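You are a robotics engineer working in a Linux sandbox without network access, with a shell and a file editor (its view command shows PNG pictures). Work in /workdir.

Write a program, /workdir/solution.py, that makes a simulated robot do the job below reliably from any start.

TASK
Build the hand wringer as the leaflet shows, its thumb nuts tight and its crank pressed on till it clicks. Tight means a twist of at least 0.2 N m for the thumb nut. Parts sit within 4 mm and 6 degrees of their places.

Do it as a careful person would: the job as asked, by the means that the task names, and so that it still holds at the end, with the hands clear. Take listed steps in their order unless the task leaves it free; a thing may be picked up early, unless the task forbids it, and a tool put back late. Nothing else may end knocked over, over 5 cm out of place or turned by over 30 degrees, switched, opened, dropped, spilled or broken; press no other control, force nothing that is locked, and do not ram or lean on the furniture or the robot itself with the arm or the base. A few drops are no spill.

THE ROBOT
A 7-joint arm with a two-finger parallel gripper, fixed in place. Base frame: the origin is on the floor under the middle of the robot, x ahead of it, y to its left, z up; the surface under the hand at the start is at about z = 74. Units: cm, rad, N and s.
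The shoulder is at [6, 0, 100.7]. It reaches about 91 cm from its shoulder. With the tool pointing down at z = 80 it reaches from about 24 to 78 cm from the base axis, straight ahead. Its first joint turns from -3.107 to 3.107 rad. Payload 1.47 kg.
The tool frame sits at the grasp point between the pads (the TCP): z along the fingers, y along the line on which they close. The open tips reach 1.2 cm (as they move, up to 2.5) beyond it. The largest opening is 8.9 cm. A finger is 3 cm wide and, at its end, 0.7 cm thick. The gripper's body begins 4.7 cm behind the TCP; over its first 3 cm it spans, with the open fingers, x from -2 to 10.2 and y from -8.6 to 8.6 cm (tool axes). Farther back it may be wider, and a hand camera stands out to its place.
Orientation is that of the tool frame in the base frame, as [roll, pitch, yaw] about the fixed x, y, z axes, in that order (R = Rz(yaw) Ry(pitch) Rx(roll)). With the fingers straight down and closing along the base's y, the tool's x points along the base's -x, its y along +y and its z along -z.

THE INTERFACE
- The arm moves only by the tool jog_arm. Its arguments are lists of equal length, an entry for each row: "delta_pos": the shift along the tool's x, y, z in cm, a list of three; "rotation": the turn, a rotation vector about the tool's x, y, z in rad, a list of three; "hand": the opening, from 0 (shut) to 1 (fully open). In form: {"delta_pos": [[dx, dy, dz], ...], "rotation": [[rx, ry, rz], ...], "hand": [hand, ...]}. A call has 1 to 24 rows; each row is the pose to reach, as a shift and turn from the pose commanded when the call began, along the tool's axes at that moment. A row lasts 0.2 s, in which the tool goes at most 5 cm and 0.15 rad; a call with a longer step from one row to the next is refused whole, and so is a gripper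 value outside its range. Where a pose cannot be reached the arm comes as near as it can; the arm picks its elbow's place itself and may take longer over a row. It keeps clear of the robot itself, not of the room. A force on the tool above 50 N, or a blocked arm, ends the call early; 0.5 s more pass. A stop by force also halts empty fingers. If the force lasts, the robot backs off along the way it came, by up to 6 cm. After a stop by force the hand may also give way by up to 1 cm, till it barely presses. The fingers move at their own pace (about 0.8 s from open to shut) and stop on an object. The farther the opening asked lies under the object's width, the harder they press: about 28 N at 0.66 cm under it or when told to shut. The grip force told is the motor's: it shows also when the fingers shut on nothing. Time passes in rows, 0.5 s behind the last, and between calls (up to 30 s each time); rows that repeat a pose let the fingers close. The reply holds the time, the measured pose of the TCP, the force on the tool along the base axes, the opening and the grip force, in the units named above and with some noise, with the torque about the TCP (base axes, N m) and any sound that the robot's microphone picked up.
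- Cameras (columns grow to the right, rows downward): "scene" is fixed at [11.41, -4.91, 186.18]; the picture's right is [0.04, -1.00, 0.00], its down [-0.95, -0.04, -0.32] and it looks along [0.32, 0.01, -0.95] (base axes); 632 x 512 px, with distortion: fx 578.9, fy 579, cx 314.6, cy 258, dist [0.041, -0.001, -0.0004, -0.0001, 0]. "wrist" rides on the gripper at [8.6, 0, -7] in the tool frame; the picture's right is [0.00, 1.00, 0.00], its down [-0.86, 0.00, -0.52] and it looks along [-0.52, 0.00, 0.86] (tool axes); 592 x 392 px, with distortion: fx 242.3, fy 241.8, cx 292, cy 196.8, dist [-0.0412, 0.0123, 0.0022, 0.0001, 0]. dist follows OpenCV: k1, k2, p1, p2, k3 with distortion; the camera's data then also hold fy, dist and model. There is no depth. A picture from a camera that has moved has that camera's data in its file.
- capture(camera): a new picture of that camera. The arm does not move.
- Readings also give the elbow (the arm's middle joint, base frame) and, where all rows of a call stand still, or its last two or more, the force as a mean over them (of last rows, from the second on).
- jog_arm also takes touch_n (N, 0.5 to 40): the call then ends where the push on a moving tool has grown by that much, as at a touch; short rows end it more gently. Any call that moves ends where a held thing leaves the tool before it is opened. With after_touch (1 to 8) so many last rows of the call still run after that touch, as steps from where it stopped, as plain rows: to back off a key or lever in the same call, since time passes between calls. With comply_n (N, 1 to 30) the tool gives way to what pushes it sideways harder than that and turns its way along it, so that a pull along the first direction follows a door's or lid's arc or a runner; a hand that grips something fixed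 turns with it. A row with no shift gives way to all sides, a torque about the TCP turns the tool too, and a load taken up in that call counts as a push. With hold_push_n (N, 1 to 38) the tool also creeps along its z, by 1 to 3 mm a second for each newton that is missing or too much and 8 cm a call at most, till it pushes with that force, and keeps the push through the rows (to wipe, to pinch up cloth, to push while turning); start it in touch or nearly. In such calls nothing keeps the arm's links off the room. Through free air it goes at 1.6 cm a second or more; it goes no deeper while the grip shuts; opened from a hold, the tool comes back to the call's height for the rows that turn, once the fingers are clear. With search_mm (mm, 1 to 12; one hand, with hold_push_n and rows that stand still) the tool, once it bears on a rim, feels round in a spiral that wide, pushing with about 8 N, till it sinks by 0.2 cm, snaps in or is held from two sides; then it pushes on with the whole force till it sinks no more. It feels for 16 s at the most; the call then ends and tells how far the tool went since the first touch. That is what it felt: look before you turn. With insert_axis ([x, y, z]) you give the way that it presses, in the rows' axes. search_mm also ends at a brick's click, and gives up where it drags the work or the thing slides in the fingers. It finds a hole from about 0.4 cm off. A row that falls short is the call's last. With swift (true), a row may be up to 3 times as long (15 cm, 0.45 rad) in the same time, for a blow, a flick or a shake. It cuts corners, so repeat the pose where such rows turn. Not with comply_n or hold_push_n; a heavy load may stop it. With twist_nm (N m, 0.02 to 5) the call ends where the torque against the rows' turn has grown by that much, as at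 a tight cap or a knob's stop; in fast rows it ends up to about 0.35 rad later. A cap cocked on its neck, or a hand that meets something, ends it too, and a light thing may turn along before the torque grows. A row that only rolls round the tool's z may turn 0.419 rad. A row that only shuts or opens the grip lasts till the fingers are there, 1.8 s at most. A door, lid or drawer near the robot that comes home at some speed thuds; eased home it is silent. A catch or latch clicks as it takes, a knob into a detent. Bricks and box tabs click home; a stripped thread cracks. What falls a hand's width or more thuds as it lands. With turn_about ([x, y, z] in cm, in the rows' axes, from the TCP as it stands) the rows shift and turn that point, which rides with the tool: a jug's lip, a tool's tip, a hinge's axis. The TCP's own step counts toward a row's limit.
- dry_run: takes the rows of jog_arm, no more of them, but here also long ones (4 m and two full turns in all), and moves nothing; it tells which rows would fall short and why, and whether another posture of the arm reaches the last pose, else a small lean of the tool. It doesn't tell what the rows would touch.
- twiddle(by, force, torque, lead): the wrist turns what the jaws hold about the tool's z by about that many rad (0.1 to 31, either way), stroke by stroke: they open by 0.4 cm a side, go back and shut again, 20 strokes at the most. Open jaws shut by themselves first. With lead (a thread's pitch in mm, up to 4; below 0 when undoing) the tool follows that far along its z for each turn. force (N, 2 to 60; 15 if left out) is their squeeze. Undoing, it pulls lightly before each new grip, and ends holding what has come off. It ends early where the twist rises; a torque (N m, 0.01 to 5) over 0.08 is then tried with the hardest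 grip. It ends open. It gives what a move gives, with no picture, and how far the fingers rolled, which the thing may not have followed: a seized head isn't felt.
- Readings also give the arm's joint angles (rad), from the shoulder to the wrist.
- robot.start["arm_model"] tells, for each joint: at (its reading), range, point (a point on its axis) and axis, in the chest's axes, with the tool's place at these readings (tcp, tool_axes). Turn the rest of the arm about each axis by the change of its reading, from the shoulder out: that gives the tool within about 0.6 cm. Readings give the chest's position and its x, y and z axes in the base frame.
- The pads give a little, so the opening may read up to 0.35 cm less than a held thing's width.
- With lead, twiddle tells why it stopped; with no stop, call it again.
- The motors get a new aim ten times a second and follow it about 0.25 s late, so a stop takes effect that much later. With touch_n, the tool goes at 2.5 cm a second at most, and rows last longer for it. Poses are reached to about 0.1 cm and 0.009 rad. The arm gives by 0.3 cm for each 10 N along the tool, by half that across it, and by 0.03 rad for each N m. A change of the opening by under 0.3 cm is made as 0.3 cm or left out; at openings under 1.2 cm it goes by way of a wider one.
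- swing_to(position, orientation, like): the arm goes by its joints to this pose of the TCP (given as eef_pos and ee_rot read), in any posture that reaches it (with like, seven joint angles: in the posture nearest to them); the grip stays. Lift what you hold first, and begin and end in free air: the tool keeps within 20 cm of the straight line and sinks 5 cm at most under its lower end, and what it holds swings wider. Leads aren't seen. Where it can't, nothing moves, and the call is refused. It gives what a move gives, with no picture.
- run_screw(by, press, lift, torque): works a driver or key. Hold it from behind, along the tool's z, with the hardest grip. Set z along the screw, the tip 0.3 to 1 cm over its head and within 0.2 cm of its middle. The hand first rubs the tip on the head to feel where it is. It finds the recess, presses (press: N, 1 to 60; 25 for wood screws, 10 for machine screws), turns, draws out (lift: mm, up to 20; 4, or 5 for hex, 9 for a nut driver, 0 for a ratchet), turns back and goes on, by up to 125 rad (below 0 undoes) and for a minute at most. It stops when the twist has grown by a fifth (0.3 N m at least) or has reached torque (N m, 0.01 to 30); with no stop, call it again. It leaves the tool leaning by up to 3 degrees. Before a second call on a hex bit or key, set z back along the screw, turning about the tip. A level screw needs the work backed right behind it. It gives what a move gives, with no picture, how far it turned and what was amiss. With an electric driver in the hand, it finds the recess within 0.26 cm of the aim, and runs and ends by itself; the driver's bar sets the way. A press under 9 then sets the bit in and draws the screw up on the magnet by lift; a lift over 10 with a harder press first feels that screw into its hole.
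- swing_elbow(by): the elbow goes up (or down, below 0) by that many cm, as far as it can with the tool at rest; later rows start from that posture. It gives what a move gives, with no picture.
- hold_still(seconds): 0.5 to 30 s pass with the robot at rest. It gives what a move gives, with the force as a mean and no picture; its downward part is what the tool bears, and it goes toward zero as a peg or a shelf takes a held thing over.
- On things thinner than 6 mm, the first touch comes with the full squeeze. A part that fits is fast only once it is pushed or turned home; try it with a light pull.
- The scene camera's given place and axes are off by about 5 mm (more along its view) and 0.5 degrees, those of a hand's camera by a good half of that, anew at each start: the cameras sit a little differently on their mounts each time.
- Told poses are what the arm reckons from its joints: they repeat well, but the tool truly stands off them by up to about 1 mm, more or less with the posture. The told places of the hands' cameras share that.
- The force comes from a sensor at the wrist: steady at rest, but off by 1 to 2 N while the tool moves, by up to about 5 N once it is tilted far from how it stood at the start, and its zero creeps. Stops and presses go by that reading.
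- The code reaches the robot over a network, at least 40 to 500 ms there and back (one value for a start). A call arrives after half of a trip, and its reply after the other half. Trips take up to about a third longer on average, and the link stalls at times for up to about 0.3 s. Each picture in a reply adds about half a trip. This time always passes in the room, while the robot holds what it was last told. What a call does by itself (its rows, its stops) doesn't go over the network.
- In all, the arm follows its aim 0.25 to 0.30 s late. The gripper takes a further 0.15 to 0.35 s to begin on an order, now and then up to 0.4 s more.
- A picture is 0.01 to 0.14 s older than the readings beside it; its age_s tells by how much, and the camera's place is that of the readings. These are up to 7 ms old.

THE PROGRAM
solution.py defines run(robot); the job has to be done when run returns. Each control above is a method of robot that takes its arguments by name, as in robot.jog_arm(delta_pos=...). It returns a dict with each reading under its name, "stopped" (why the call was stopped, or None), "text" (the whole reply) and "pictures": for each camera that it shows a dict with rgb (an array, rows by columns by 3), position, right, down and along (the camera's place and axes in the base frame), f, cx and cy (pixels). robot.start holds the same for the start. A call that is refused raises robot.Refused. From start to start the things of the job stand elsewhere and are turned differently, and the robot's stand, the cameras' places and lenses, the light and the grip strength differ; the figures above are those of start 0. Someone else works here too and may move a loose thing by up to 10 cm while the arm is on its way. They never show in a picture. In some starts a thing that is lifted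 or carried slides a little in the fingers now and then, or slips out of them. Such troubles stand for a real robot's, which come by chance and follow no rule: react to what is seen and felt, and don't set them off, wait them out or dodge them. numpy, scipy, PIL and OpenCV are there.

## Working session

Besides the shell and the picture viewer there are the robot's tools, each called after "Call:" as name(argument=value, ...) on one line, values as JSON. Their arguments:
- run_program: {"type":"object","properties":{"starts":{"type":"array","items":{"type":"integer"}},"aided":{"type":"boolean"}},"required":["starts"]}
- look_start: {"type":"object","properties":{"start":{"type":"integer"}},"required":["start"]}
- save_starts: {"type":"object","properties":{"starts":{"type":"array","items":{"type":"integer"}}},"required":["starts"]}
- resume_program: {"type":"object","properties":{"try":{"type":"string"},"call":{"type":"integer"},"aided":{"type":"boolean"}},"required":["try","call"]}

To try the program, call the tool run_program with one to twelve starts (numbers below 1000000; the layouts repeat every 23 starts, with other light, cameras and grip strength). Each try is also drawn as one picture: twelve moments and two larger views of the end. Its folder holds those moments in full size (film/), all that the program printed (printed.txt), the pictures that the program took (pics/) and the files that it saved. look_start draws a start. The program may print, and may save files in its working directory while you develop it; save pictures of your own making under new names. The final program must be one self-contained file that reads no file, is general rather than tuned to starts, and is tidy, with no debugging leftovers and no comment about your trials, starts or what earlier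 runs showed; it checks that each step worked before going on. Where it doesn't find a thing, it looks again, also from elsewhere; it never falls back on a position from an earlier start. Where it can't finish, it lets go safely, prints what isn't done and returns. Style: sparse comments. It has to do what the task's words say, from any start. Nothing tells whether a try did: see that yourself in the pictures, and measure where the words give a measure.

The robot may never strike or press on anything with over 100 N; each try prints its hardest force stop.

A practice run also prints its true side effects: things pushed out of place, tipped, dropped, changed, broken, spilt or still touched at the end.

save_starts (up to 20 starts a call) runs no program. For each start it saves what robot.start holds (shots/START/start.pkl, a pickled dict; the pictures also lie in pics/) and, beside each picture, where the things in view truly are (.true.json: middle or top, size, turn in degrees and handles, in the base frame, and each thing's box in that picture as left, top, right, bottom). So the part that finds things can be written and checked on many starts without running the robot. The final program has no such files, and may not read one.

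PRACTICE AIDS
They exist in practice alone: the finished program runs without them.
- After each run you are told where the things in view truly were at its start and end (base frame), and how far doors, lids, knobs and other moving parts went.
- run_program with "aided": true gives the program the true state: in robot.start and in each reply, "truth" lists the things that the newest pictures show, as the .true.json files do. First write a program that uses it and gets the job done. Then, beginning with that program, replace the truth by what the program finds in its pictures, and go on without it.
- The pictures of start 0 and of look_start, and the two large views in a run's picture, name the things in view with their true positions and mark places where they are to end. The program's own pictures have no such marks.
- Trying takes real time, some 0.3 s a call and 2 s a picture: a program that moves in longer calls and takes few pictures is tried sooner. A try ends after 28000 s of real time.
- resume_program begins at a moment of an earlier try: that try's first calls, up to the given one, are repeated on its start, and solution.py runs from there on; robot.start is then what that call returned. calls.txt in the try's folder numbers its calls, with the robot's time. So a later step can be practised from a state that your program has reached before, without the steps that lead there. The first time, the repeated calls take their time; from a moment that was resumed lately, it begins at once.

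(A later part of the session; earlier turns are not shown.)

```bash
cd /workdir; cat src/e_view.py src/e2_colour.py src/f_fit.py
```

```text
class View:
    """A picture with its camera. `mount` corrects the told place of the camera."""

    def __init__(self, picture, mount, shift):
        self.rgb = np.asarray(picture["rgb"], np.float32)
        u, _, vt = np.linalg.svd(np.array([picture["right"], picture["down"], picture["along"]], float).T)
        self.told = pose(np.asarray(picture["position"], float) - shift, u @ vt)
        self.tool = self.told @ inv(LENS)
        self.K = np.array([[picture["f"], 0, picture["cx"] - 0.5],
                           [0, picture.get("fy", picture["f"]), picture["cy"] - 0.5], [0, 0, 1.0]])
        self.dist = np.array(picture.get("dist", np.zeros(5)), float)
        self.mount = mount
        self.height, self.width = self.rgb.shape[:2]
        self.free = np.ones((self.height, self.width), bool)
        self.colours = None

    @property
    def T(self):
        return self.told @ self.mount

    @property
    def eye(self):
        return self.T[:3, 3]

    def hide_hand(self, opening):
        balls = hand_balls(round(opening, 1))
        balls = balls[(balls[:, 0] < 1.6) & (balls[:, 2] > -6.5) & (np.abs(balls[:, 1]) > opening / 2 - 0.1)]
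        Q = apply(inv(LENS @ self.mount), balls[:, :3])
        ahead = Q[:, 2] > 1.5
        Q, radii = Q[ahead], balls[ahead, 3]
        mask = np.ones(self.free.shape, np.uint8)
        for centre, radius in zip(self.pixels(Q), (radii + 0.15) * self.K[0, 0] / Q[:, 2] + 1):
            cv2.circle(mask, tuple(np.rint(centre).astype(int).tolist()), int(radius), 0, -1)
        self.free = cv2.morphologyEx(mask, cv2.MORPH_OPEN, np.ones((9, 9), np.uint8)) > 0
        self.free[int(0.9 * self.height):] = False

    def pixels(self, Q):
        z = np.maximum(Q[..., 2], 1e-3)
        x, y = np.clip(Q[..., 0] / z, -2, 2), np.clip(Q[..., 1] / z, -2, 2)
        k1, k2, p1, p2, k3 = self.dist
        r2 = x * x + y * y
        f = 1 + r2 * (k1 + r2 * (k2 + r2 * k3))
        u = x * f + 2 * p1 * x * y + p2 * (r2 + 2 * x * x)
        v = y * f + p1 * (r2 + 2 * y * y) + 2 * p2 * x * y
        return np.stack([u * self.K[0, 0] + self.K[0, 2], v * self.K[1, 1] + self.K[1, 2]], -1)

    def project(self, X):
        return self.pixels(apply(inv(self.T), X))

    def rays(self, uv):
        xy = cv2.undistortPoints(np.asarray(uv, float).reshape(-1, 1, 2), self.K, self.dist).reshape(-1, 2)
        return np.c_[xy, np.ones(len(xy))] @ self.T[:3, :3].T

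    def on_level(self, uv, z):
        d, eye = self.rays(uv), self.T[:3, 3]
        return eye + d * ((z - eye[2]) / np.minimum(d[:, 2:], -1e-3))

    def inside(self, uv, border=4):
        ok = ((uv[..., 0] >= border) & (uv[..., 0] < self.width - border)
              & (uv[..., 1] >= border) & (uv[..., 1] < self.height - border))
        return ok & self.at(self.free, uv)

    def grid(self, step, lo=(0, 0), hi=(1e4, 1e4)):
        """The free pixels of a window, at every `step`."""
        lo, hi = np.maximum(lo, 0), np.minimum(hi, (self.width, self.height))
        uv = np.stack(np.meshgrid(*(np.arange(a, b, step) for a, b in zip(lo, hi))), -1).reshape(-1, 2)
        return uv[self.inside(uv)]

    def at(self, image, uv):
        return image[np.clip(np.rint(uv[..., 1]), 0, self.height - 1).astype(int),
                     np.clip(np.rint(uv[..., 0]), 0, self.width - 1).astype(int)]

    def crossings(self, uv, normal, reach):
        """Strength and exact offset of the edges met along each normal, at every half pixel within `reach`."""
        n = int(2 * reach) + 4
        s = np.arange(-n, n + 1) * 0.5
        along = normal[:, ::-1] * [1, -1]
        profile = 0
        for t in (-1.0, 0.0, 1.0):
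            m = ((uv + t * along)[:, None] + s[:, None] * normal[:, None]).astype(np.float32)
            profile = profile + cv2.remap(self.rgb, m, None, cv2.INTER_CUBIC, borderMode=cv2.BORDER_REPLICATE) / 3
        a, b = profile[:, 3:], profile[:, :-3]
        g = np.linalg.norm(a - b, axis=2) / np.sqrt((a + b).mean(2).clip(0) / 200 + 0.15)
        left, mid, right = g[:, :-2], g[:, 1:-1], g[:, 2:]
        fine = np.clip(0.25 * (right - left) / np.maximum(2 * mid - left - right, 1e-3), -0.25, 0.25)
        return mid * ((mid >= left) & (mid > right)), (s[3:] + s[:-3])[1:-1] / 2 + fine


COLOURS = ("green", "red", "brown", "brass", "tan", "wood", "black", "pale")


def table_tone(views):
    """The logarithm of the grey table's colour, against which all colours are judged."""
    samples = []
    for view in views:
        uv = view.grid(5)
        out = np.linalg.norm(view.on_level(uv, TABLE)[:, :2], axis=1)
        samples.append(view.at(view.rgb, uv[(out > 38) & (out < 65)]))
    light = np.log(np.vstack(samples) + 4)
    light = light[light[:, 1] > np.percentile(light[:, 1], 60) - 0.6]
    hue, mode = -np.diff(light, axis=1), np.array([-0.03, 0.0])
    for spread in (0.15, 0.1, 0.05, 0.03, 0.03):
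        weight = np.exp(-((hue - mode) ** 2).sum(1) / (2 * spread ** 2))
        mode = weight @ hue / weight.sum()
    return np.median(light[weight > 0.5], axis=0)


def colour_maps(rgb, tone):
    """How well each pixel suits each of COLOURS, from 0 to 1."""
    def ramp(x, lo, hi):
        return np.clip((x - lo) / (hi - lo), 0, 1)

    light = np.log(cv2.GaussianBlur(rgb, (0, 0), 0.6) + 4) - tone.astype(np.float32)
    a, b, v = light[..., 0] - light[..., 1], light[..., 1] - light[..., 2], light.mean(2)
    glare = ramp(v, 0.25, 0.4) * ramp(a, 0.12, 0.06)
    brass = ramp(b - a, 0.27, 0.4) * ramp(a, 0.0, 0.12)
    green = ramp(0.5 * b - a, 0.02, 0.1) * ramp(b, 0.0, 0.05) * (1 - brass) * (1 - glare)
    red = np.maximum(ramp(a - 2 * b, 0.05, 0.2), ramp(a, 0.55, 0.7)) * ramp(a, 0.12, 0.25)
    brown = ramp(a - 0.6 * b, 0.09, 0.15) * (1 - 0.8 * red) * ramp(v, -0.1, -0.3) * ramp(a, 0.15, 0.25)
    tan = ramp(b - a, 0.1, 0.15) * ramp(b - a, 0.38, 0.28) * ramp(a, 0.04, 0.1)
    wood = ramp(a + b, 0.2, 0.3) * ramp(np.abs(b - a - 0.05), 0.16, 0.1) * ramp(v, -1.4, -0.9)
    black = ramp(v, -0.55, -1.0) * ramp(np.abs(a) + np.abs(b), 0.6, 0.4) * (1 - 0.7 * green) * (1 - brown)
    pale = ramp(np.abs(a) + np.abs(b), 0.32, 0.22) * ramp(v, -1.1, -0.7) * (1 - green)
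    return np.dstack([green, red, brown, np.maximum(brass, 0.7 * glare), tan, wood, black, pale])


def tint(maps, kind):
    return np.minimum(sum(maps[..., COLOURS.index(c)].astype(np.float32) for c in kind.colours), 1)


def in_front(view, thing, others):
    """Those of the others that may hide some of the thing."""
    ray = thing.middle - view.eye
    found = []
    for other in others:
        d = other.middle - view.eye
        f = np.clip(d @ ray / (ray @ ray), 0, 1)
        if other is not thing and np.linalg.norm(d - f * ray) < other.kind.radius + thing.kind.radius:
            found.append(other)
    return found


def match(view, thing, others, reach):
    """Pairs the thing's visible edge points with edges in the picture."""
    points, tangents = thing.kind.edges(apply(inv(thing.T), view.eye))
    X, tangents = apply(thing.T, points), tangents @ thing.T[:3, :3].T
    Q = apply(inv(view.T), X)
    keep = np.flatnonzero(view.inside(view.pixels(Q)) & (Q[:, 2] > 2))
    for other in [thing] + in_front(view, thing, others):
        if len(keep):
            keep = keep[other.entry(X[keep], view.eye - X[keep], -0.06 if other is thing else 0.0) > 1]
    if len(keep) < 6:
        return None
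    X, Q = X[keep], Q[keep]
    uv = view.pixels(Q)
    normal = unit(view.project(X + 0.05 * tangents[keep]) - uv)[:, ::-1] * [1, -1]
    strengths, offsets = view.crossings(uv, normal, reach)
    best = np.arange(len(uv)), (strengths / (strengths + 25) * np.exp(-(offsets / reach) ** 2)).argmax(1)
    offset, strength = offsets[best], strengths[best]
    slope = np.c_[normal, -(normal * Q[:, :2]).sum(1) / Q[:, 2]] * (view.K[0, 0] / Q[:, 2:])
    weight = 4 * (strength / (strength + 25)) ** 2 / (1 + (offset / (0.35 * reach)) ** 2) ** 2
    world_slope = slope @ view.T[:3, :3].T
    return Match(np.c_[world_slope, np.cross(X - thing.middle, world_slope)], -np.c_[slope, np.cross(Q, slope)],
                 offset, strength, weight, strengths)


Match = collections.namedtuple("Match", "by_thing by_camera offset strength weight profile")


def lattice(*spans):
    """All small motions [shift, turn] on a grid; each span is (direction, half its range, steps)."""
    steps = np.meshgrid(*(np.linspace(-half, half, n) for _, half, n in spans))
    return np.stack(steps, -1).reshape(-1, len(spans)) @ np.array([d for d, _, _ in spans])


def votes(profile, shifts, blur):
    """For each column of pixel shifts, how much edge the points then lie on."""
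    support = ndimage.gaussian_filter1d(profile ** 2 / (profile ** 2 + 400), 2 * blur, axis=1, mode="constant")
    support[:, [0, -1]] = 0
    n = support.shape[1]
    return np.take_along_axis(support, (2 * shifts + n / 2).astype(np.int32).clip(0, n - 1), 1).sum(0)


def leap(thing, views, others, motions, reach, blur=1.0):
    """Moves the thing by that one of the motions which puts most of its edges on edges."""
    tally = np.zeros(len(motions))
    for view in views:
        m = match(view, thing, others, reach)
        if m:
            tally += votes(m.profile, m.by_thing.astype(np.float32) @ motions.T.astype(np.float32), blur)
    if tally.any():
        nudge(thing, motions[tally.argmax()])


def firmness(shift, tilt, height=None, spin=None):
    """How firmly a pose is kept, from the spreads that it may have."""
    return np.diag(1 / np.array([shift, shift, height or shift, tilt, tilt, spin or tilt]) ** 2)


def anchor(thing, home, firm):
    """Normal equations that draw a thing towards the pose `home`."""
    error = np.r_[apply(home, thing.kind.middle) - thing.middle, rotvec(home[:3, :3] @ thing.T[:3, :3].T)]
    A = firm.copy()
    if thing.kind.axis is not None:
        A[3:, 3:] += 1e7 * np.outer(thing.T[:3, thing.kind.axis], thing.T[:3, thing.kind.axis])
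    return A, firm @ error


def nudge(thing, x):
    middle, R = thing.middle + x[:3], turn(x[3:]) @ thing.T[:3, :3]
    thing.T = pose(middle - R @ thing.kind.middle, R)


def refine(thing, views, others, firm, reaches=(4, 3, 2, 1.5, 1.5)):
    home = thing.T
    for reach in reaches:
        A, b = anchor(thing, home, firm)
        for view in views:
            m = match(view, thing, others, reach)
            if m:
                A += m.by_thing.T @ (m.by_thing * m.weight[:, None])
                b += m.by_thing.T @ (m.weight * m.offset)
        nudge(thing, np.linalg.solve(A, b))


def place_camera(hand_view):
    """A first guess at the camera's place on the hand, from the fingers' outline."""
    for half, reach in ((0.9, 28), (0.2, 7)):
        m = match(hand_view, Thing(FINGERS, hand_view.tool), [], reach)
        motions = lattice(*((d, half, 21) for d in np.eye(6)[:3]))
        step = motions[votes(m.profile * 0.3, m.by_camera @ motions.T, 0.7 + half).argmax()]
        hand_view.mount[:] = hand_view.mount @ pose(step[:3])


def calibrate(hand_view, things, views, others, reaches):
    """Fits the camera's place on the hand to the fingers' outline, together with the poses of level things."""
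    mount, homes, fingers = hand_view.mount, [t.T for t in things], Thing(FINGERS, hand_view.tool)
    for reach in reaches:
        A, b = np.zeros((6 + 6 * len(things),) * 2), np.zeros(6 + 6 * len(things))
        A[:6, :6] = firmness(0.5, 0.004)
        b[:6] = -A[:6, :6] @ np.r_[mount[:3, 3], rotvec(mount[:3, :3])]
        m = match(hand_view, fingers, [], reach)
        A[:6, :6] += m.by_camera.T @ (m.by_camera * m.weight[:, None])
        b[:6] += m.by_camera.T @ (m.weight * m.offset)
        for i, (thing, home) in enumerate(zip(things, homes)):
            own = np.arange(6) + 6 + 6 * i
            both = np.r_[:6, own]
            A[np.ix_(own, own)], b[own] = anchor(thing, home, firmness(1.0, 1e-4, spin=0.1))
            for view in views:
                m = match(view, thing, others, reach)
                if m:
                    J = np.c_[m.by_camera, m.by_thing]
                    A[np.ix_(both, both)] += 0.2 * J.T @ (J * m.weight[:, None])
                    b[both] += 0.2 * J.T @ (m.weight * m.offset)
        x = np.linalg.solve(A, b).reshape(-1, 6)
        mount[:] = mount @ pose(x[0, :3], turn(x[0, 3:]))
        for thing, step in zip(things, x[1:]):
            nudge(thing, step)


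def overlap(view, thing, others):
    """Pixel sums: the thing's colour inside its outline, the outline's area, and its colour in a rim around."""
    Q = apply(inv(view.T) @ thing.T, thing.kind.hull)
    uv = view.pixels(Q[Q[:, 2] > 1])
    if len(uv) == 0:
        return np.zeros(4)
    lo, hi = uv.min(0) - 8, uv.max(0) + 8
    step = max(1.0, math.sqrt(np.prod(np.minimum(hi - lo, 500)) / 1200))
    uv = view.grid(step, lo, hi)
    if len(uv) == 0:
        return np.zeros(4)
    rays = view.rays(uv)
    near, inner = thing.entry(view.eye, rays, 0.4), thing.entry(view.eye, rays)
    depth, body = np.where(np.isfinite(inner), inner, near), np.isfinite(inner)
    rim = np.isfinite(near) & ~body
    for other in in_front(view, thing, others):
        hit = other.entry(view.eye, rays, 0.05)
        body &= hit > depth - 0.2
        rim &= (hit > depth - 0.2) if set(other.kind.colours).isdisjoint(thing.kind.colours) else np.isinf(hit)
    colour = tint(view.at(view.colours, uv), thing.kind)
    return step ** 2 * np.array([colour[body].sum(), body.sum(), colour[rim].sum(), rim.sum()])


def judge(thing, views, others):
    """Scores how well edges and colours bear the thing out; False if too little of it is in view."""
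    hits, count, sums = 0.0, 0, np.zeros(4)
    for view in views:
        m = match(view, thing, others, 1.5)
        if m:
            hits += (m.strength ** 2 / (m.strength ** 2 + 100) * np.exp(-(m.offset / 0.9) ** 2)).sum()
            count += len(m.offset)
            sums += overlap(view, thing, others)
    if count < 0.25 * len(thing.kind.points):
        return False
    inside, around = sums[0] / (sums[1] + 1), sums[2] / (sums[3] + 1)
    colour = math.sqrt(inside) * (1 if thing.kind.colours == ["pale"] else 1 - 0.7 * around)
    thing.score, thing.evidence = hits / count * colour, (hits - 0.2 * count) * thing.kind.step * colour
    thing.parts = (hits / count, inside, around, count)
    return True
```

```bash
cd /workdir; cat src/g_find.py src/h_world.py src/i_arm.py
```

```text
@functools.lru_cache(maxsize=None)
def postures(kind):
    """Each way of lying, with the span of yaws to try and its edges and face as seen from above."""
    found = []
    for rest in kind.rests + [ry(0.47)] * (kind is NUT):
        upright = kind.axis is not None and abs(rest[2, kind.axis]) > 0.9
        alike = upright or any(np.allclose(rest @ twin, rz(math.pi) @ rest) for twin in kind.twins)
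        for R in [rest] if alike else [rest, rz(math.pi) @ rest]:
            model = Thing(kind, kind.resting(R, (0, 0), 0))
            points, tangents = kind.edges(apply(inv(model.T), 1000 * UP))
            X, tangents = apply(model.T, points), tangents @ R.T
            top = np.isinf(model.entry(X + 0.5 * UP, np.tile(UP, (len(X), 1)), 0.03)) | (kind is LEAFLET)
            top = np.flatnonzero(top & (np.abs(tangents[:, 2]) < 0.9))
            top = top[np.linspace(0, len(top) - 1, min(len(top), 48)).astype(int)]
            lo, hi = X[top].min(0), X[top].max(0)
            face = lo + (hi - lo) * np.random.default_rng(0).random((200, 3))
            face[:, 2] = 50
            face[:, 2] -= model.entry(face, np.tile(-UP, (200, 1)), -0.1)
            found.append((R, 0.0 if upright else math.pi, X[top], np.arctan2(tangents[top, 1], tangents[top, 0]),
                          face[np.isfinite(face[:, 2])][:20]))
    return found


class Scan:
    """Pictures laid onto level planes over a patch of the table, to search by edges and colour."""

    def __init__(self, views, lo, hi, cell):
        self.views, self.lo, self.cell, self.layers = views, np.asarray(lo, float), cell, {}
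        self.xy = np.dstack(np.meshgrid(np.arange(lo[0], hi[0], cell), np.arange(lo[1], hi[1], cell)))
        self.soft = [cv2.GaussianBlur(np.sqrt(v.rgb), (0, 0), 0.45 * cell * v.K[0, 0] / (v.eye[2] - TABLE))
                     for v in views]

    def layer(self, index):
        """Edge directions (as doubled angles) and colours at one height."""
        if index not in self.layers:
            X = np.dstack([self.xy, np.full(self.xy.shape[:2], TABLE + index * 0.3)])
            edges, colours, total = 0, 0, 1e-6
            for view, soft in zip(self.views, self.soft):
                Q = apply(inv(view.T), X).astype(np.float32)
                uv = view.pixels(Q).astype(np.float32)
                weight = view.inside(uv) * (np.maximum(Q[..., 2], 0) / (Q * Q).sum(2) * 20) ** 2
                image = cv2.remap(soft, uv, None, cv2.INTER_LINEAR)
                gx, gy = (cv2.Scharr(image, cv2.CV_32F, *d, scale=1 / 16) for d in ((1, 0), (0, 1)))
                doubled = (gx * gx - gy * gy).sum(2) + 2j * (gx * gy).sum(2)
                edges = edges + weight * doubled / (np.abs(doubled) + 2.0)
                colours = colours + weight[..., None] * view.at(view.colours, uv)
                total = total + weight
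            self.layers[index] = (ndimage.gaussian_filter((edges / total).astype(np.complex64), 0.7).ravel(),
                                  (colours / total[..., None]).astype(np.float16).reshape(-1, len(COLOURS)))
        return self.layers[index]

    def gather(self, cells, X, yaw, value):
        shifts = np.rint(X @ rz(yaw).T[:, :2] / self.cell).astype(int) @ [1, self.xy.shape[1]]
        heights = np.rint((X[:, 2] - TABLE) / 0.3).astype(int)
        return sum(value(h, heights == h, cells[:, None] + shifts[heights == h]) for h in np.unique(heights)) / len(X)

    def guesses(self, kind, level, allowed, most):
        """The likeliest poses of a kind lying at `level` in the allowed cells, with their merits."""
        found = []
        if kind is SPRING:
            dark = (tint(self.layer(0)[1], kind) > 0.4) | ~self.layer(0)[1].any(1)
            allowed = allowed & ~ndimage.grey_opening(dark.reshape(allowed.shape), int(3.5 / self.cell))
        paint = functools.lru_cache(maxsize=None)(lambda h: tint(self.layer(h)[1], kind))
        for R, span, X, angles, face in postures(kind):
            X, face = X + level * UP, face + level * UP
            broad = ndimage.uniform_filter(paint(round((np.median(face[:, 2]) - TABLE) / 0.3)).reshape(allowed.shape),
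                                           max(3, int(0.5 * kind.radius / self.cell)))
            cells = np.flatnonzero(allowed & (broad > 0.2))
            best, best_yaw = np.zeros(len(cells)), np.zeros(len(cells))
            for yaw in np.arange(0, span + 1e-6, min(0.2, 2 * self.cell / np.linalg.norm(X[:, :2], axis=1).max())):
                colour = self.gather(cells, face, yaw, lambda h, _, at: paint(h).take(at, mode="clip").sum(1))
                some = np.flatnonzero(colour > 0.3)
                spin = -np.exp(-2j * (angles + yaw)).astype(np.complex64)
                edge = self.gather(cells[some], X, yaw,
                                   lambda h, i, at: (self.layer(h)[0].take(at, mode="clip") @ spin[i]).real)
                merit = edge * np.sqrt(colour[some])
                better = merit > best[some]
                best[some[better]], best_yaw[some[better]] = merit[better], yaw
            spots = self.xy.reshape(-1, 2)[cells]
            for _ in range(most):
                if len(cells) and best.max() > 0.06:
                    i = best.argmax()
                    found.append((best[i], kind.resting(rz(best_yaw[i]) @ R, spots[i], level)))
                    best[np.linalg.norm(spots - spots[i], axis=1) < 0.5 * kind.radius] = 0
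        return found


def tip(opening):
    """How far the fingertips reach beyond the TCP."""
    return math.sqrt(5.47 ** 2 - (opening / 2 - 0.9) ** 2) - 2.96


@functools.lru_cache(maxsize=None)
def hand_balls(opening):
    """The gripper as balls [x, y, z, radius] in the tool's axes."""
    w, t, balls = opening / 2, tip(opening), []

    def grid(xs, ys, zs, radius):
        balls.extend((x, side * y, z, radius) for x in xs for y in ys for z in zs for side in (-1, 1))

    def link(a, b, radius):
        for f in (0.25, 0.5, 0.75, 1.0):
            grid((-0.6, 0.6), [a[0] + f * (b[0] - a[0])], [a[1] + f * (b[1] - a[1])], radius)

    grid(np.linspace(-1.5, 1.5, 7), (w, w + 0.7), [t], 0.0)
    grid(np.linspace(-1.15, 1.15, 5), [w + 0.35], t - np.linspace(0.35, 3.55, 6), 0.35)
    grid((-0.35, 0.35), [w + 0.85], t - np.linspace(1.35, 3.9, 4), 0.45)
    knuckle, bulge = (w + 1.0, t - 4.5), (min(w + 4.2, 7.8), t - 7.2)
    grid((-0.65, 0.65), [knuckle[0]], [knuckle[1]], 0.65)
    link(knuckle, (2.0, -7.4), 0.7)
    link(knuckle, bulge, 0.8)
    link(bulge, (3.5, -9.0), 0.8)
    grid((-1.2, -0.05, 1.1, 2.2), np.linspace(0.5, 4.3, 5), [-5.5], 0.8)
    grid((-0.9, 0.5, 1.9), np.linspace(0.7, 4.0, 3), [-7.0], 1.1)
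    grid((-1.7, 1.7), (1.0, 3.1), (-10.0, -12.5, -15.0), 2.1)
    grid([-4.1], [0.9], (-9.4, -10.6), 1.3)
    grid([9.3], [0.6], [-7.9], 1.9)
    link((0.5, -12.0), (0.5, -22.0), 4.2)
    balls.extend((x, 0.0, z, 1.5) for x, z in ((5.0, -11.5), (7.3, -10.0)))
    return np.array(balls)


class World:
    """What stands on the table, as last seen."""

    def __init__(self):
        self.things, self.dropped = [], False

    def of(self, kind):
        return [t for t in self.things if t.kind is kind]

    def loose(self):
        return [t for t in self.things if t.kind in PARTS and t.seat is None]

    def levels(self, kind, xy):
        """The heights at which a kind may lie, each with the cells where it may."""
        boards = [t for t in self.things if t.kind in BOARDS]
        if kind not in PARTS:
            return [(TABLE, True)]
        slack = min(2.0, 0.4 * kind.radius)
        on_bed = [(TABLE + BED_TOP, bed.beyond(xy) < 0) for bed in self.of(BED) if self.dropped]
        if len(boards) < len(BOARDS):
            return [(TABLE, True), (TABLE + BOARD, True)] + on_bed
        out = np.min([b.beyond(xy) for b in boards], axis=0)
        return [(TABLE, out > -slack), (TABLE + BOARD, out < slack)] + on_bed

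    @staticmethod
    def propped(thing, others):
        """Whether a tilted thing stands on something and leans on something."""
        X = apply(thing.T, thing.kind.skin)
        low = X[:, 2].min()
        X = X[X[:, 2] > low + 0.35]
        return low > TABLE - 0.25 and any(o.distance(X).min() < 0.2 for o in others)

    def settle(self, thing, views, others, close):
        """Fits a guess to the pictures: level first, then free to tilt if that suits clearly better."""
        kind, (x, y, _, _, _, spin) = thing.kind, np.eye(6)
        upright = kind.axis is not None and abs(thing.T[2, kind.axis]) > 0.9
        for half, n in [(1.6, 13), (0.5, 9)] if kind.radius > 8 else [(0.45, 9)]:
            spans = [(x, half, n), (y, half, n)] + [(spin, min(0.25, half / kind.radius), n)] * (not upright)
            leap(thing, views, others, lattice(*spans), 5 + 8 * half + 6 * close, 0.5 + half)
        refine(thing, views, others, firmness(1.0, 0.002, 0.05, 0.2), (2, 1.5, 1.5))
        if not judge(thing, views, others):
            return False
        if close and kind in PARTS and thing.score > 0.15 and not (kind is SPRING and upright):
            free = Thing(kind, thing.T)
            refine(free, views, others, firmness(1.0, 0.3, 0.5, 0.2), (7, 6, 5, 4, 3, 3, 2, 2, 1.5))
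            if self.propped(free, others) and judge(free, views, others) and free.score > thing.score + 0.05:
                thing.T, thing.score, thing.evidence = free.T, free.score, free.evidence
        return True

    def guess(self, views, kinds, centre, radius, close, firm):
        reach = radius + max(k.radius for k in kinds)
        eyes = np.array([v.eye for v in views])
        span = 150 if kinds == [LEAFLET] else eyes[:, 2].max() - TABLE + 5
        lo = np.maximum(centre - reach, eyes.min(0) - span)[:2]
        hi = np.minimum(centre + reach, eyes.max(0) + span)[:2]
        scans = functools.lru_cache(maxsize=None)(lambda cell: Scan(views, lo, hi, cell))
        for kind in kinds:
            scan = scans(0.5 if kind.radius > 8 else 0.2 if close else 0.25)
            area = np.linalg.norm(scan.xy - centre[:2], axis=2) < radius
            area &= np.linalg.norm(scan.xy, axis=2) > (55 if kind is LEAFLET else 20)
            guesses = [g for level, cells in self.levels(kind, scan.xy)
                       for g in scan.guesses(kind, level, area & cells, kind.count + 2)]
            guesses = (Thing(kind, T) for _, T in sorted(guesses, key=lambda g: -g[0]))
            guesses = (g for g in guesses if not any(g.clashes(t) for t in firm if t.kind not in BOARDS))
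            yield from itertools.islice(guesses, 4 + (3 if close else 5) * kind.count)

    def detect(self, views, kinds, centre, radius, close=False):
        """Looks afresh for things of these kinds within `radius` of `centre`."""
        def fit(thing):
            return self.settle(thing, views, firm + [o for o in old if not o.clashes(thing)], close)

        old = [t for t in self.things if t.kind in kinds and t.seat is None
               and np.linalg.norm((t.middle - centre)[:2]) < radius]
        firm = [t for t in self.things if t not in old]
        again = [Thing(t.kind, t.T) for t in old]
        in_view = [fit(t) for t in again]
        found = list(itertools.compress(again, in_view))
        found += filter(fit, list(self.guess(views, kinds, centre, radius, close, firm)))
        found += filter(fit, [Thing(t.kind, t.T @ t.kind.lookalike) for t in found
                              if t.score > 0.25 and t.kind.lookalike is not None])
        self.things = firm + [t for t, seen in zip(old, in_view) if not seen]
        for thing in sorted(found, key=lambda t: -t.evidence * (1.1 if t.T[2, 2] > 0.9 else 1)):
            spare = len(self.of(thing.kind)) - thing.kind.count
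            if close:
                needed = 0.45 if spare >= 0 and not any(thing.clashes(t) for t in old) else 0.3
            else:
                needed = 0.25 if spare < (2 if thing.kind.count > 2 else 0) else 1.0
            if thing.score > needed and not any(thing.clashes(t) for t in self.things
                                                if (t.kind in BOARDS) == (thing.kind in BOARDS)):
                self.things.append(thing)

    def clearance(self, balls, skip=(), enough=5.0):
        X, radii = balls[:, :3], balls[:, 3]
        best = min(enough, (X[:, 2] - radii).min() - TABLE)
        lo, hi = (X - radii[:, None]).min(0), (X + radii[:, None]).max(0)
        for thing in self.things:
            if thing not in skip and np.maximum(lo - thing.middle, thing.middle - hi).max() < thing.kind.radius + enough:
                local = apply(inv(thing.T), X)
                gap = np.maximum(np.abs(local - thing.kind.middle) - np.ptp(thing.kind.hull, axis=0) / 2, 0)
                near = np.linalg.norm(gap, axis=1) - radii < max(best, 0.01)
                if near.any():
                    best = min(best, (thing.kind.distance(local[near]) - radii[near]).min())
        return best

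    def headroom(self, balls):
        """The gap over anything that may have been pushed into the way unseen."""
        floor = TABLE + 4
        for bed in self.of(BED):
            floor = np.where(bed.beyond(balls[:, :2]) - balls[:, 3] < 7, TABLE + ROD_TOP - 1, floor)
        return (balls[:, 2] - balls[:, 3] - floor).min()

    def move_bed(self, T):
        bed = self.of(BED)[0]
        bed.T = T
        for thing in self.things:
            if thing.seat is not None:
                thing.T = T @ thing.seat


def placed(T, balls):
    return np.c_[apply(T, balls[:, :3]), balls[:, 3]]


def specks(points):
    return np.c_[points, np.zeros(len(points))]


class Lost(Trouble):
    """The held part left the fingers."""

    def __init__(self, thing):
        super().__init__(f"the {thing.kind.name} slipped out of the fingers")
        self.thing = thing


class NoWay(Trouble):
    """The arm cannot get to a pose."""


class Arm:
    """Moves the hand, keeping it and its load clear of what is known."""

    def __init__(self, robot, world):
        self.robot, self.world, self.kin = robot, world, Kinematics(robot.start)
        self.load, self.grasp = None, None
        self.read(robot.start)
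        self.aim = self.T
        self.opening = 0.0 if self.reply["gripper_force"] > 10 else min(OPEN, self.width)

    def read(self, reply):
        self.reply = reply
        self.T = pose(reply["eef_pos"], Rotation.from_euler("xyz", reply["ee_rot"]).as_matrix())
        self.q, self.width = np.array(reply["joint angles"]), reply["grip_width"]
        self.force = np.array(reply.get("mean force", reply["ft_force"]))
        self.stopped, self.heard = reply["stopped"] or "", str(reply.get("heard", ""))
        if self.load:
            self.load.T = self.T @ inv(self.grasp)

    def after(self, reply, goal):
        self.read(reply)
        self.aim = goal if not self.stopped and apart(goal, self.T)[0] < 0.18 else self.T
        if self.load and ("left the tool" in self.stopped or (self.opening == 0 and self.width < 0.5)):
            lost, self.load = self.load, None
            raise Lost(lost)
        return not self.stopped

    def rows(self, poses, **options):
        """Runs through the poses; False if something stopped the tool."""
        for i in range(0, len(poses), 24):
            steps = [inv(self.aim) @ T for T in poses[i:i + 24]]
            reply = self.robot.jog_arm(delta_pos=[D[:3, 3].tolist() for D in steps],
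                                       rotation=[rotvec(D[:3, :3]).tolist() for D in steps],
                                       hand=[self.opening / OPEN] * len(steps), **options)
            if not self.after(reply, poses[i:i + 24][-1]):
                return False
        return True

    def line(self, T, step=3.0, rest=0, **options):
        far, angle = apart(self.aim, T)
        n = int(max(far / step, angle / 0.12)) + 1
        return self.rows([between(self.aim, T, (i + 1) / n) for i in range(n)] + [T] * rest, **options)

    def grip(self, opening):
        if min(OPEN, opening) != self.opening:
            self.opening = min(OPEN, opening)
            self.rows([self.aim] * 3)

    def release(self, opening):
        self.load = None
        self.grip(opening)

    def twiddle(self, by, **options):
        self.load = None
        self.read(self.robot.twiddle(by=by, **options))
        self.aim, self.opening = self.T, self.width

    def bulk(self, T, q=None):
        """The hand at T, with its load and forearm, as balls."""
        balls = [placed(T, hand_balls(round(self.width, 1)))]
        if self.load:
            balls.append(specks(apply(T @ inv(self.grasp), self.load.kind.skin)))
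        if q is not None:
            balls.append(self.kin.links(q))
        return np.vstack(balls)

    def room(self, T, q=None):
        return self.world.clearance(self.bulk(T, q), skip=[self.load])

    def can_stand(self, T):
        q = self.kin.solve(T, self.q)
        return q is not None and self.room(T, q) >= 2.0

    def clear_line(self, A, B, margin):
        far, angle = apart(A, B)
        n = int(max(far / 2, angle / 0.15)) + 1
        ends = min(self.room(A), self.room(B))
        return all(self.room(between(A, B, i / n)) >= min(margin, ends - 0.15) for i in range(1, n))

    def gate(self, T, height):
        """A pose at `height` or more over T, drawn in towards the shoulder as far as needed, and its joints."""
        inward = -unit((T[:3, 3] - self.kin.shoulder) * [1, 1, 0])
        for pull in (0, 3, 6, 10, 15):
            G = moved(T, UP * max(0.0, height - T[2, 3]) + inward * pull)
            q = self.kin.solve(G, self.q)
            if q is not None and self.clear_line(T, G, 1.0):
                return G, q
        return None, None

    def sweep(self, a, b):
        """Waypoints for going by the joints from a to b; None if that passes close to anything."""
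        n = int(np.abs(b - a).max() / 0.05) + 2
        path = [a + (b - a) * f for f in np.linspace(0, 1, n)]
        poses = [self.kin.forward(q)[0] for q in path]
        if any(self.world.headroom(self.bulk(T, q)) < 0 or self.room(T, q) < 3.0 for T, q in zip(poses, path)):
            return None
        for pieces in range(1, 6):
            marks = np.linspace(0, n - 1, pieces + 1).round().astype(int)
            if all(self.bow(poses[i:j + 1]) < 9 for i, j in zip(marks, marks[1:])):
                break
        return [(poses[i], path[i]) for i in marks[1:]]

    @staticmethod
    def bow(poses):
        X = np.array([T[:3, 3] for T in poses])
        sag = min(X[0, 2], X[-1, 2]) - X[:, 2].min()
        return max(np.linalg.norm(X - np.linspace(X[0], X[-1], len(X)), axis=1).max(), 3 * sag)

    def swing(self, T, q):
        try:
            reply = self.robot.swing_to(position=T[:3, 3].tolist(), like=q.tolist(),
                                        orientation=Rotation.from_matrix(T[:3, :3]).as_euler("xyz").tolist())
        except self.robot.Refused as why:
            raise NoWay(f"a swing was refused: {why}")
        if not self.after(reply, T):
            raise Trouble(f"a swing was stopped: {self.stopped}")

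    def travel(self, T):
        """Goes to T through free air."""
        q = self.kin.solve(T, self.q)
        if q is None:
            raise NoWay("a pose is out of reach")
        if np.abs(q - self.q).max() > 0.9 or apart(self.aim, T)[0] > 18 or not self.clear_line(self.aim, T, 2.0):
            self.cross(T)
        if max(apart(self.aim, T)) > 0.005 and not self.line(T):
            raise Trouble(f"the way was blocked: {self.stopped}")
        if apart(self.T, T)[0] > 0.5:
            raise NoWay("the arm fell short")

    def cross(self, T):
        for height in np.arange(min(self.aim[2, 3], T[2, 3]), TABLE + 45, 3.0):
            (A, _), (B, b) = self.gate(self.aim, height), self.gate(T, height)
            if A is None or B is None:
                continue
            stops = self.sweep(self.kin.descend(A, self.q, self.q, 0.0, True), b)
            if stops:
                if apart(self.aim, A)[0] > 0.01 and not self.line(A):
                    raise Trouble(f"the way up was blocked: {self.stopped}")
                for stop in stops[:-1] + [(B, b)]:
                    self.swing(*stop)
                return
        raise NoWay("there is no free way")
```

```bash
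cd /workdir; cat src/j_sight.py src/k_plan.py
```

```text
def eye_pose(target, yaw, tilt, distance):
    """The tool pose that shows `target` from `distance`, the camera facing `yaw` and tilted up by `tilt`."""
    R = downward(yaw, tilt - CAMERA_TILT)
    ray = flat(yaw) * math.sin(tilt - 0.1) - UP * math.cos(tilt - 0.1)
    return pose(np.asarray(target) - distance * ray - R @ CAMERA, R)


class Sight:
    """Takes pictures with the hand's camera and keeps the world up to date."""

    def __init__(self, robot, arm, world):
        self.robot, self.arm, self.world = robot, arm, world
        self.mount, self.tone, self.searches = np.eye(4), None, 0
        self.shift = np.array(robot.start["pictures"]["wrist"]["position"]) - apply(arm.T, CAMERA)
        scene = robot.start["pictures"]["scene"]
        eye, along = np.array(scene["position"]), np.array(scene["along"])
        self.centre = eye + along * (TABLE - eye[2]) / along[2]

    def snap(self):
        view = View(self.robot.capture(camera="wrist")["pictures"]["wrist"], self.mount, self.shift)
        view.hide_hand(self.arm.width)
        if self.tone is not None:
            view.colours = colour_maps(view.rgb, self.tone)
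        if self.arm.load:
            self.arm.load.T = view.tool @ inv(self.arm.grasp)
        return view

    def outward(self, point):
        return heading(point - self.arm.kin.shoulder)

    def visit(self, poses, most=99):
        """Pictures from those of the poses that the arm can get to."""
        views = []
        for T in poses:
            if len(views) < most and self.arm.can_stand(T):
                try:
                    self.arm.travel(T)
                except NoWay:
                    continue
                views.append(self.snap())
        return views

    def sweep(self, radius, height, degrees):
        angles = self.outward(self.centre) + np.radians(degrees)
        if wrap(self.outward(self.arm.T[:3, 3]) - angles.mean()) > 0:
            angles = angles[::-1]
        foot = np.r_[self.arm.kin.shoulder[:2], TABLE]
        return self.visit(eye_pose(foot + flat(a) * radius, a + math.pi, 0.0, height) for a in angles)

    def survey(self):
        """Calibrates the hand's camera and finds everything on the table."""
        world = self.world
        self.arm.grip(OPEN)
        views = self.sweep(53, 40, (-48, -24, 0, 24, 48))
        if len(views) < 3:
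            raise Trouble("the table cannot be looked over")
        hand_view = copy.copy(views[0])
        hand_view.rgb = np.sort([v.rgb for v in views], axis=0)[-2]
        hand_view.free = np.ones_like(hand_view.free)
        place_camera(hand_view)
        calibrate(hand_view, [], [], [], (3, 2, 1.5))
        self.tone = table_tone(views)
        for view in views:
            view.hide_hand(OPEN)
            view.colours = colour_maps(view.rgb, self.tone)
        self.find_leaflet(views)
        world.detect(views, [BED] + BOARDS, self.centre, 70)
        while not world.of(BED):
            self.search([BED])
        bed = world.of(BED)[0]
        facing = self.outward(bed.middle) + math.pi
        near = self.visit(eye_pose(bed.T[:3, 3] + 6 * UP, facing + a, 0.35, 31) for a in (-1.9, 0, 1.9))
        calibrate(hand_view, [bed], views + near, world.things, (4, 3, 2, 2, 1.5, 1.5))
        for kinds in (PARTS[:4], PARTS[4:]):
            world.detect(views, kinds, self.centre, 70)

    def find_leaflet(self, views):
        pictures = [reply["pictures"]["scene"] for reply in (self.robot.start, self.robot.capture(camera="scene"))]
        scenes = [View(picture, np.eye(4), 0) for picture in pictures]
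        for view in scenes:
            view.colours = colour_maps(view.rgb, table_tone(scenes))
        for group in (scenes, views):
            if not self.world.of(LEAFLET):
                self.world.detect(group, [LEAFLET], self.centre, 60)

    def search(self, kinds):
        """Looks over the whole table again, from other places each time."""
        self.searches += 1
        if self.searches > 8:
            raise Trouble(f"the {kinds[0].name} is nowhere to be seen")
        radius, height = ((45, 33), (62, 33), (53, 40), (38, 35))[(self.searches - 1) % 4]
        views = self.sweep(radius, height, np.arange(-60, 61, 20) + (7, -7, 0)[self.searches % 3])
        if views:
            self.world.detect(views, kinds, self.centre, 85)

    def viewpoints(self, thing, distance):
        """Tool poses round a thing, those first from which most of it shows."""
        X = apply(thing.T, thing.kind.marrow[:40])
        others = [t for t in self.world.things if t is not thing and t is not self.arm.load]
        options = []
        for rank, (turned, tilt) in enumerate(((0.7, 0.45), (-0.7, 0.45), (1.3, 0.35), (-1.3, 0.35), (0.0, 0.35),
                                               (0.0, 0.0), (0.9, -0.15), (-0.9, -0.15), (0.0, -0.3), (0.0, -0.55))):
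            T = eye_pose(thing.middle, self.outward(thing.middle) + math.pi + turned, tilt, distance)
            hidden = np.any([t.entry(X, apply(T, CAMERA) - X) < 1 for t in others], axis=0).mean()
            options.append((0.05 * rank + hidden, T))
        return [T for _, T in sorted(options, key=lambda option: option[0])]

    def close_views(self, thing, count=2):
        distance = 21 + 0.6 * max(0.0, thing.kind.radius - 5)
        return self.visit(itertools.chain(self.viewpoints(thing, distance), self.viewpoints(thing, distance + 9)), count)

    def look(self, thing):
        """Looks closely at a loose thing and its neighbours; gives it as it lies now, or None."""
        world, kind = self.world, thing.kind
        views = self.close_views(thing)
        near = {t.kind for t in world.loose() if t.distance(thing.middle[None])[0] < 10 + kind.radius}
        for group, radius in ((PARTS[:4], 13), (PARTS[4:], 8 + 0.5 * kind.radius)):
            kinds = [k for k in group if k in near or k is kind or len(world.of(k)) < k.count]
            if kinds and views:
                world.detect(views, kinds, thing.middle, radius, close=True)
        if thing in world.things:
            world.things.remove(thing)
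        return self.nearest(kind, thing.middle, 4.0)

    def nearest(self, kind, point, within):
        found = [(np.linalg.norm((t.middle - point)[:2]), t) for t in self.world.loose() if t.kind is kind]
        return min((f for f in found if f[0] < within), key=lambda f: f[0], default=(0, None))[1]

    def look_around(self, kind, point):
        """Looks for a part that has gone from near `point`."""
        foot = np.r_[point[:2], TABLE]
        options = ((0.8, 0.3), (-0.8, 0.3), (0.0, 0.0), (0.0, -0.35), (0.8, -0.2), (-0.8, -0.2))
        views = self.visit((eye_pose(foot, self.outward(foot) + math.pi + a, tilt, 34) for a, tilt in options), 3)
        if views:
            self.world.detect(views, [kind], foot, 22)

    def confirm(self, thing):
        """Fits a part to one more picture; False if it is not where it was seen."""
        views = [self.snap()]
        others = [t for t in self.world.things if t is not thing]
        guess = Thing(thing.kind, thing.T)
        refine(guess, views, others, firmness(0.08, 0.01, 0.02, 0.03), (4, 3, 2, 1.5))
        if not judge(guess, views, others):
            return True
        if guess.score > 0.2:
            thing.T = guess.T
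        return guess.score > 0.2

    def seated(self, thing, views):
        """Whether the pictures show a part at its seat."""
        others = [t for t in self.world.things if t is not thing]
        guess = Thing(thing.kind, thing.T)
        refine(guess, views, others, firmness(0.1, 0.03), (4, 3, 2, 1.5))
        far, angle = apart(guess.T, thing.T)
        return judge(guess, views, others) and guess.score > 0.2 and far < 0.3 and angle < 0.09

    def memorise(self):
        self.snap()

    def check_load(self, view):
        """Measures how the held part sits in the fingers; gives how far that is from what was thought."""
        load, R, none = self.arm.load, view.tool[:3, :3], np.zeros(3)
        axes = np.kron(np.eye(2), R)
        firm = axes @ np.diag(1 / np.array([0.08, 0.02, 0.08, 0.005, 0.03, 0.005]) ** 2) @ axes.T
        slid = Thing(load.kind, load.T)
        for half in (1.0, 0.3):
            leap(slid, [view], [], lattice((np.r_[R[:, 0], none], half, 15), (np.r_[R[:, 2], none], half, 15),
                                           (np.r_[none, R[:, 1]], half * min(0.4, 1.5 / load.kind.radius), 11)), 34 * half)
        steady = Thing(load.kind, load.T)
        for guess in (steady, slid):
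            refine(guess, [view], [], firm, (3, 2, 1.5))
            judge(guess, [view], [])
        best = slid if slid.score > steady.score + (0.3 if load.kind is PAN else 0.1) else steady
        change = apart(best.T, load.T)
        load.T, load.score = best.T, best.score
        self.arm.grasp = inv(best.T) @ view.tool
        return change

    def track_bed(self, views):
        """Fits the bed to new pictures; False if it is not where it was."""
        bed = self.world.of(BED)[0]
        others = [t for t in self.world.things if t is not bed]
        guess = Thing(BED, bed.T)
        refine(guess, views, others, firmness(0.04, 1e-4, 0.02, 0.002), (3, 2, 1.5))
        if not judge(guess, views, others) or guess.score < 0.25:
            return False
        self.world.move_bed(guess.T)
        bed.score = guess.score
        return True

    def find_bed(self):
        """Finds the bed again, with what is built on it, looking past the held part."""
        world, here = self.world, self.arm.aim
        if self.track_bed(self.visit((moved(here, here[:3, 1] * side + 5 * UP) for side in (12, -12)), 1)):
            return
        bed = world.of(BED)[0]
        foot = bed.T[:3, 3]
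        poses = ((eye_pose(foot, self.outward(foot) + math.pi + a, 0.2, 40), side) for a, side in
                 ((-1.0, 16), (-1.0, -16), (1.0, 16), (1.0, -16), (0.0, 16), (0.0, -16)))
        views = self.visit((T @ pose((0, side, 0)) for T, side in poses), 4)
        built = [t for t in world.things if t.seat is not None]
        rest = [t for t in world.things if t is not bed and t not in built and t is not self.arm.load]
        best = Thing(BED, bed.T)
        for guess in [best] + list(world.guess(views, [BED], foot, 16, False, [])):
            if guess.T[:3, 0] @ bed.T[:3, 0] < 0:
                guess.T = guess.T @ pose(R=rz(math.pi))
            for _ in range(2):
                world.settle(guess, views, rest + [Thing(t.kind, guess.T @ t.seat) for t in built], False)
            best = max(best, guess, key=lambda t: t.evidence)
        if best.score < 0.25:
            raise Trouble("the bed is not to be seen")
        world.move_bed(best.T)


Take = collections.namedtuple("Take", "cost grasp width opening")
Put = collections.namedtuple("Put", "cost goal drop opening")
THREADED = (PEDESTAL, WOOD, PRESSURE, SPRING, BRIDGE)
PAD = np.array([(x, 0.0, -z) for x in np.arange(-1.3, 1.31, 0.2) for z in np.arange(0.15, 2.8, 0.2)])


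def closings(thing, grip):
    """The directions, in the part's axes, along which the fingers may close, each with the way down."""
    kind, up = thing.kind, thing.T[2, :3]
    if grip.across is not None:
        lines = [s * np.eye(3)[grip.across] for s in (1, -1)]
        downs = np.vstack([np.eye(3), -np.eye(3)])
        return [(y, downs[(downs @ up + 9 * np.abs(downs @ y)).argmin()]) for y in lines if abs(y @ up) < 0.45]
    axis = np.eye(3)[kind.axis]
    if abs(axis @ up) > 0.7:
        down = -axis * np.sign(axis @ up)
        return [(flat(a), down) for a in np.radians(np.arange(0, 360, 15))]
    y = unit(np.cross(axis, up))
    return [(s * y, unit(np.cross(axis, y))) for s in (1, -1)]


def hold_cost(kind, grasp, width):
    """How poor a grip is: by the pads' area on the part and their distance from its middle."""
    X = apply(grasp, PAD + [0, 0, tip(width)])
    gaps = np.array([kind.distance(X + s * width / 2 * grasp[:3, 1]) for s in (-1, 1)])
    touch = gaps < (0.04 + gaps.min(1, keepdims=True))
    if gaps.min() < -0.2 or gaps.min(1).max() > 0.15 or touch.sum(1).min() < 5:
        return np.inf
    lever = np.linalg.norm(np.mean([X[t].mean(0) for t in touch], axis=0) - kind.middle)
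    return 12 / touch.sum(1).min() + (0.12 * lever if kind.radius < 8 else 0.0)


def lean_cost(down):
    return (np.arccos(np.clip(down, -1, 1)) / 0.8) ** 2


def grasps(thing):
    """All ways to grip the thing as it lies: (cost, tool pose in its axes, width), cheapest first."""
    kind, up, found = thing.kind, thing.T[2, :3], []
    floor = (kind.hull @ up).min() + 0.25
    for grip in kind.grips:
        for (y, down), lean in itertools.product(closings(thing, grip), (0, 12, -12, 30, -30, 45, -45, 60, -60)):
            z = turn(y * math.radians(lean)) @ down
            x = np.cross(y, z)
            for spot, (i, side), depth in itertools.product(grip.spots, enumerate(grip.sideways), grip.deeper):
                point = np.array(spot) + side * x + depth * z
                point = point + unit(up - y * (up @ y)) * max(0.0, floor - point @ up + 1.5 * abs(x @ up))
                grasp = pose(point - z * tip(grip.width), np.c_[x, y, z])
                cost = hold_cost(kind, grasp, grip.width) + lean_cost(-z @ up) + 0.15 * (i > 0) + 2 * abs(y @ up)
                if cost < np.inf and -z @ up > 0.4:
                    found.append((cost + (grip.width > 8), grasp, grip.width))
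    return sorted(found, key=lambda f: f[0])


def centred(grasp, slack=0.25):
    """Whether the tool's axis is the part's, as it must be to screw a nut on."""
    return grasp[2, 2] < -0.997 and np.linalg.norm(apply(inv(grasp), UP)[:2]) < slack


def variants(kind, T):
    """All poses in which the part looks as it does at T."""
    turns = [np.eye(3)] if kind.axis is None else [turn(np.eye(3)[kind.axis] * a) for a in np.radians(range(0, 360, 15))]
    pivot = kind.middle if kind.axis != 0 else np.zeros(3)
    return [T @ pose(pivot - R @ pivot, R) for R in (twin @ spin for twin in kind.twins for spin in turns)]


def rise_for(kind, seat):
    """How far over its seat a part is clear of the rods."""
    return 4.0 if kind is CRANK else ROD_TOP + 1.0 - seat[2, 3] - kind.hull[:, 2].min()


def flips(kind, R):
    """How many quarter turns a part with axes R lacks to stand as it does in the wringer."""
    if kind.axis == 0 or kind is CRANK:
        return 0
    return round(math.acos(np.clip(max(R[2] @ twin[2] for twin in kind.twins), -1, 1)) / (math.pi / 2))


class Planner:
    """Chooses how to take a part and how to put it down."""

    def __init__(self, arm, world):
        self.arm, self.world = arm, world

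    def way_in(self, T, width, heights, thing, open_skip):
        """The cost of going straight down to T and closing or opening there, and the opening for it."""
        shut = self.world.clearance(placed(T, hand_balls(round(width, 1))), [thing], 0.6)
        best, opening = -1.0, None
        for extra in (1.4, 0.7) if shut > 0.1 else ():
            trial = round(min(OPEN, width + extra), 1)
            balls = np.vstack([placed(moved(T, UP * h), hand_balls(trial)) for h in heights])
            gap = min(shut, self.world.clearance(balls, open_skip, 0.6))
            if gap > best:
                best, opening = gap, trial
            if gap >= min(shut, 0.35):
                break
        return (2.5 * (0.6 - best) if best > 0.1 else np.inf), opening

    def reach_cost(self, T, rise, thing):
        """How awkward T and the pose `rise` over it are for the arm."""
        q = self.arm.kin.solve(T)
        if q is None or self.world.clearance(self.arm.kin.links(q), [thing]) < 1.5:
            return np.inf
        if self.arm.kin.descend(moved(T, UP * rise), q, q, 0.2) is None:
            return np.inf
        return np.abs(q) @ [0, 0, 0.3, 0, 0.2, 0, 0.15] + 0.4 * max(0.0, abs(q[6]) - 1.9) + max(0.0, 0.95 - q[3])

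    def put(self, thing, grasp, width, goals, bound=np.inf):
        """The best of the goals [(cost, pose, heights from which it may be let go, height of the way in)]."""
        P = np.array([goal[1] for goal in goals]).reshape(-1, 4, 4) @ grasp
        costs = np.array([goal[0] for goal in goals]) + 0.6 * lean_cost(-P[:, 2, 2])
        costs[P[:, 2, 2] > -0.25] = np.inf
        balls = hand_balls(round(width, 1))
        lowest = (P[:, 2, :3] @ balls[:, :3].T - balls[:, 3]).min(1) + P[:, 2, 3]
        best = None
        for i in np.argsort(costs):
            _, goal, drops, rise = goals[i]
            for drop in drops:
                cost = costs[i] + 0.7 * drop
                if cost >= bound or lowest[i] + drop < TABLE + 0.1:
                    continue
                tight, opening = self.way_in(moved(P[i], UP * drop), width, np.arange(0, rise - drop + 1, 1.7),
                                             thing, [thing])
                if cost + tight < bound:
                    cost += tight + self.reach_cost(P[i], rise, thing)
                    if cost < bound:
                        best, bound = Put(cost, goal, drop, opening), cost - 0.1
                    break
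        return best

    def plan(self, thing, goals, usable=lambda grasp: True, bound=12.0):
        """The best way to take the thing to one of the goals, as (Take, Put); None if there is none."""
        best = None
        for cost, grasp, width in grasps(thing):
            if cost >= bound:
                break
            if not usable(grasp):
                continue
            T = thing.T @ grasp
            tight, opening = self.way_in(T, width, (0, 1.5, 3, 5), thing, [])
            if cost + tight < bound:
                cost += tight + self.reach_cost(T, 5.0, thing)
                put = self.put(thing, grasp, width, goals, bound - cost) if cost < bound else None
                if put:
                    best, bound = (Take(cost, grasp, width, opening), put), cost + put.cost - 0.1
        return best

    def seat_goals(self, kind, seat):
        """The ways for a part to sit at its seat, which is given in the bed's axes."""
        T = self.world.of(BED)[0].T @ seat
        rise = rise_for(kind, seat)
        drops = [d for d in (0, 0.4, 0.8, 1.5, 2.5, 4.5) if d == 0 or (kind in THREADED and d < rise - 2.5)]
        poses = [T @ pose(R=rx(a)) for a in (1.57, -1.57, 1.25, -1.25)] if kind is CRANK else variants(kind, T)
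        return [(0.0, V, drops, rise) for V in poses]

    def free_spots(self, thing):
        """The roomiest places on the boards for setting a part down."""
        X = np.array([apply(board.T, (x, y, BOARD)) for board in self.world.things if board.kind in BOARDS
                      for x in np.arange(-12, 13, 3.0) for y in np.arange(-9, 10, 3.0)]).reshape(-1, 3)
        room = np.full(len(X), thing.kind.radius + 8)
        for other in self.world.things:
            if other is not thing:
                gap = other.distance(X + 0.8 * UP)
                room = np.minimum(room, gap if other.kind not in BOARDS else self.pegs(other, X))
        merit = room - 0.25 * np.abs(np.linalg.norm((X - self.arm.kin.shoulder)[:, :2], axis=1) - 50)
        spots = []
        for i in np.argsort(-merit):
            if room[i] > min(thing.kind.radius + 1, 6) and all(np.linalg.norm(X[i] - s) > 7 for s in spots):
                spots.append(X[i])
        return spots[:2]

    @staticmethod
    def pegs(board, X):
        feet = [apply(board.T, peg[0]) for peg in board.kind.rounds]
        return np.min([np.linalg.norm(X - foot, axis=1) for foot in feet] + [np.full(len(X), np.inf)], axis=0)

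    def rest_goals(self, thing):
        """Ways to set a part down in the open, the nearer to upright the better."""
        kind, goals = thing.kind, []
        others = [t for t in self.world.things if t is not thing and t.kind not in BOARDS]
        for (rank, spot), rest, yaw in itertools.product(enumerate(self.free_spots(thing)), kind.rests,
                                                         np.radians(range(0, 360, 45))):
            T = kind.resting(rz(yaw + heading(spot - self.arm.kin.shoulder)) @ rest, spot, spot[2])
            if all(o.distance(apply(T, kind.skin)).min() > 1.0 for o in others):
                cost = 4.0 * flips(kind, rest) + 0.3 * rank
                upright = kind.axis is not None and abs(rest[2, kind.axis]) > 0.9
                goals += [(cost, V, (0, 0.4), 4.0) for V in variants(kind, T)[::24 if upright else 1]]
        return goals
```

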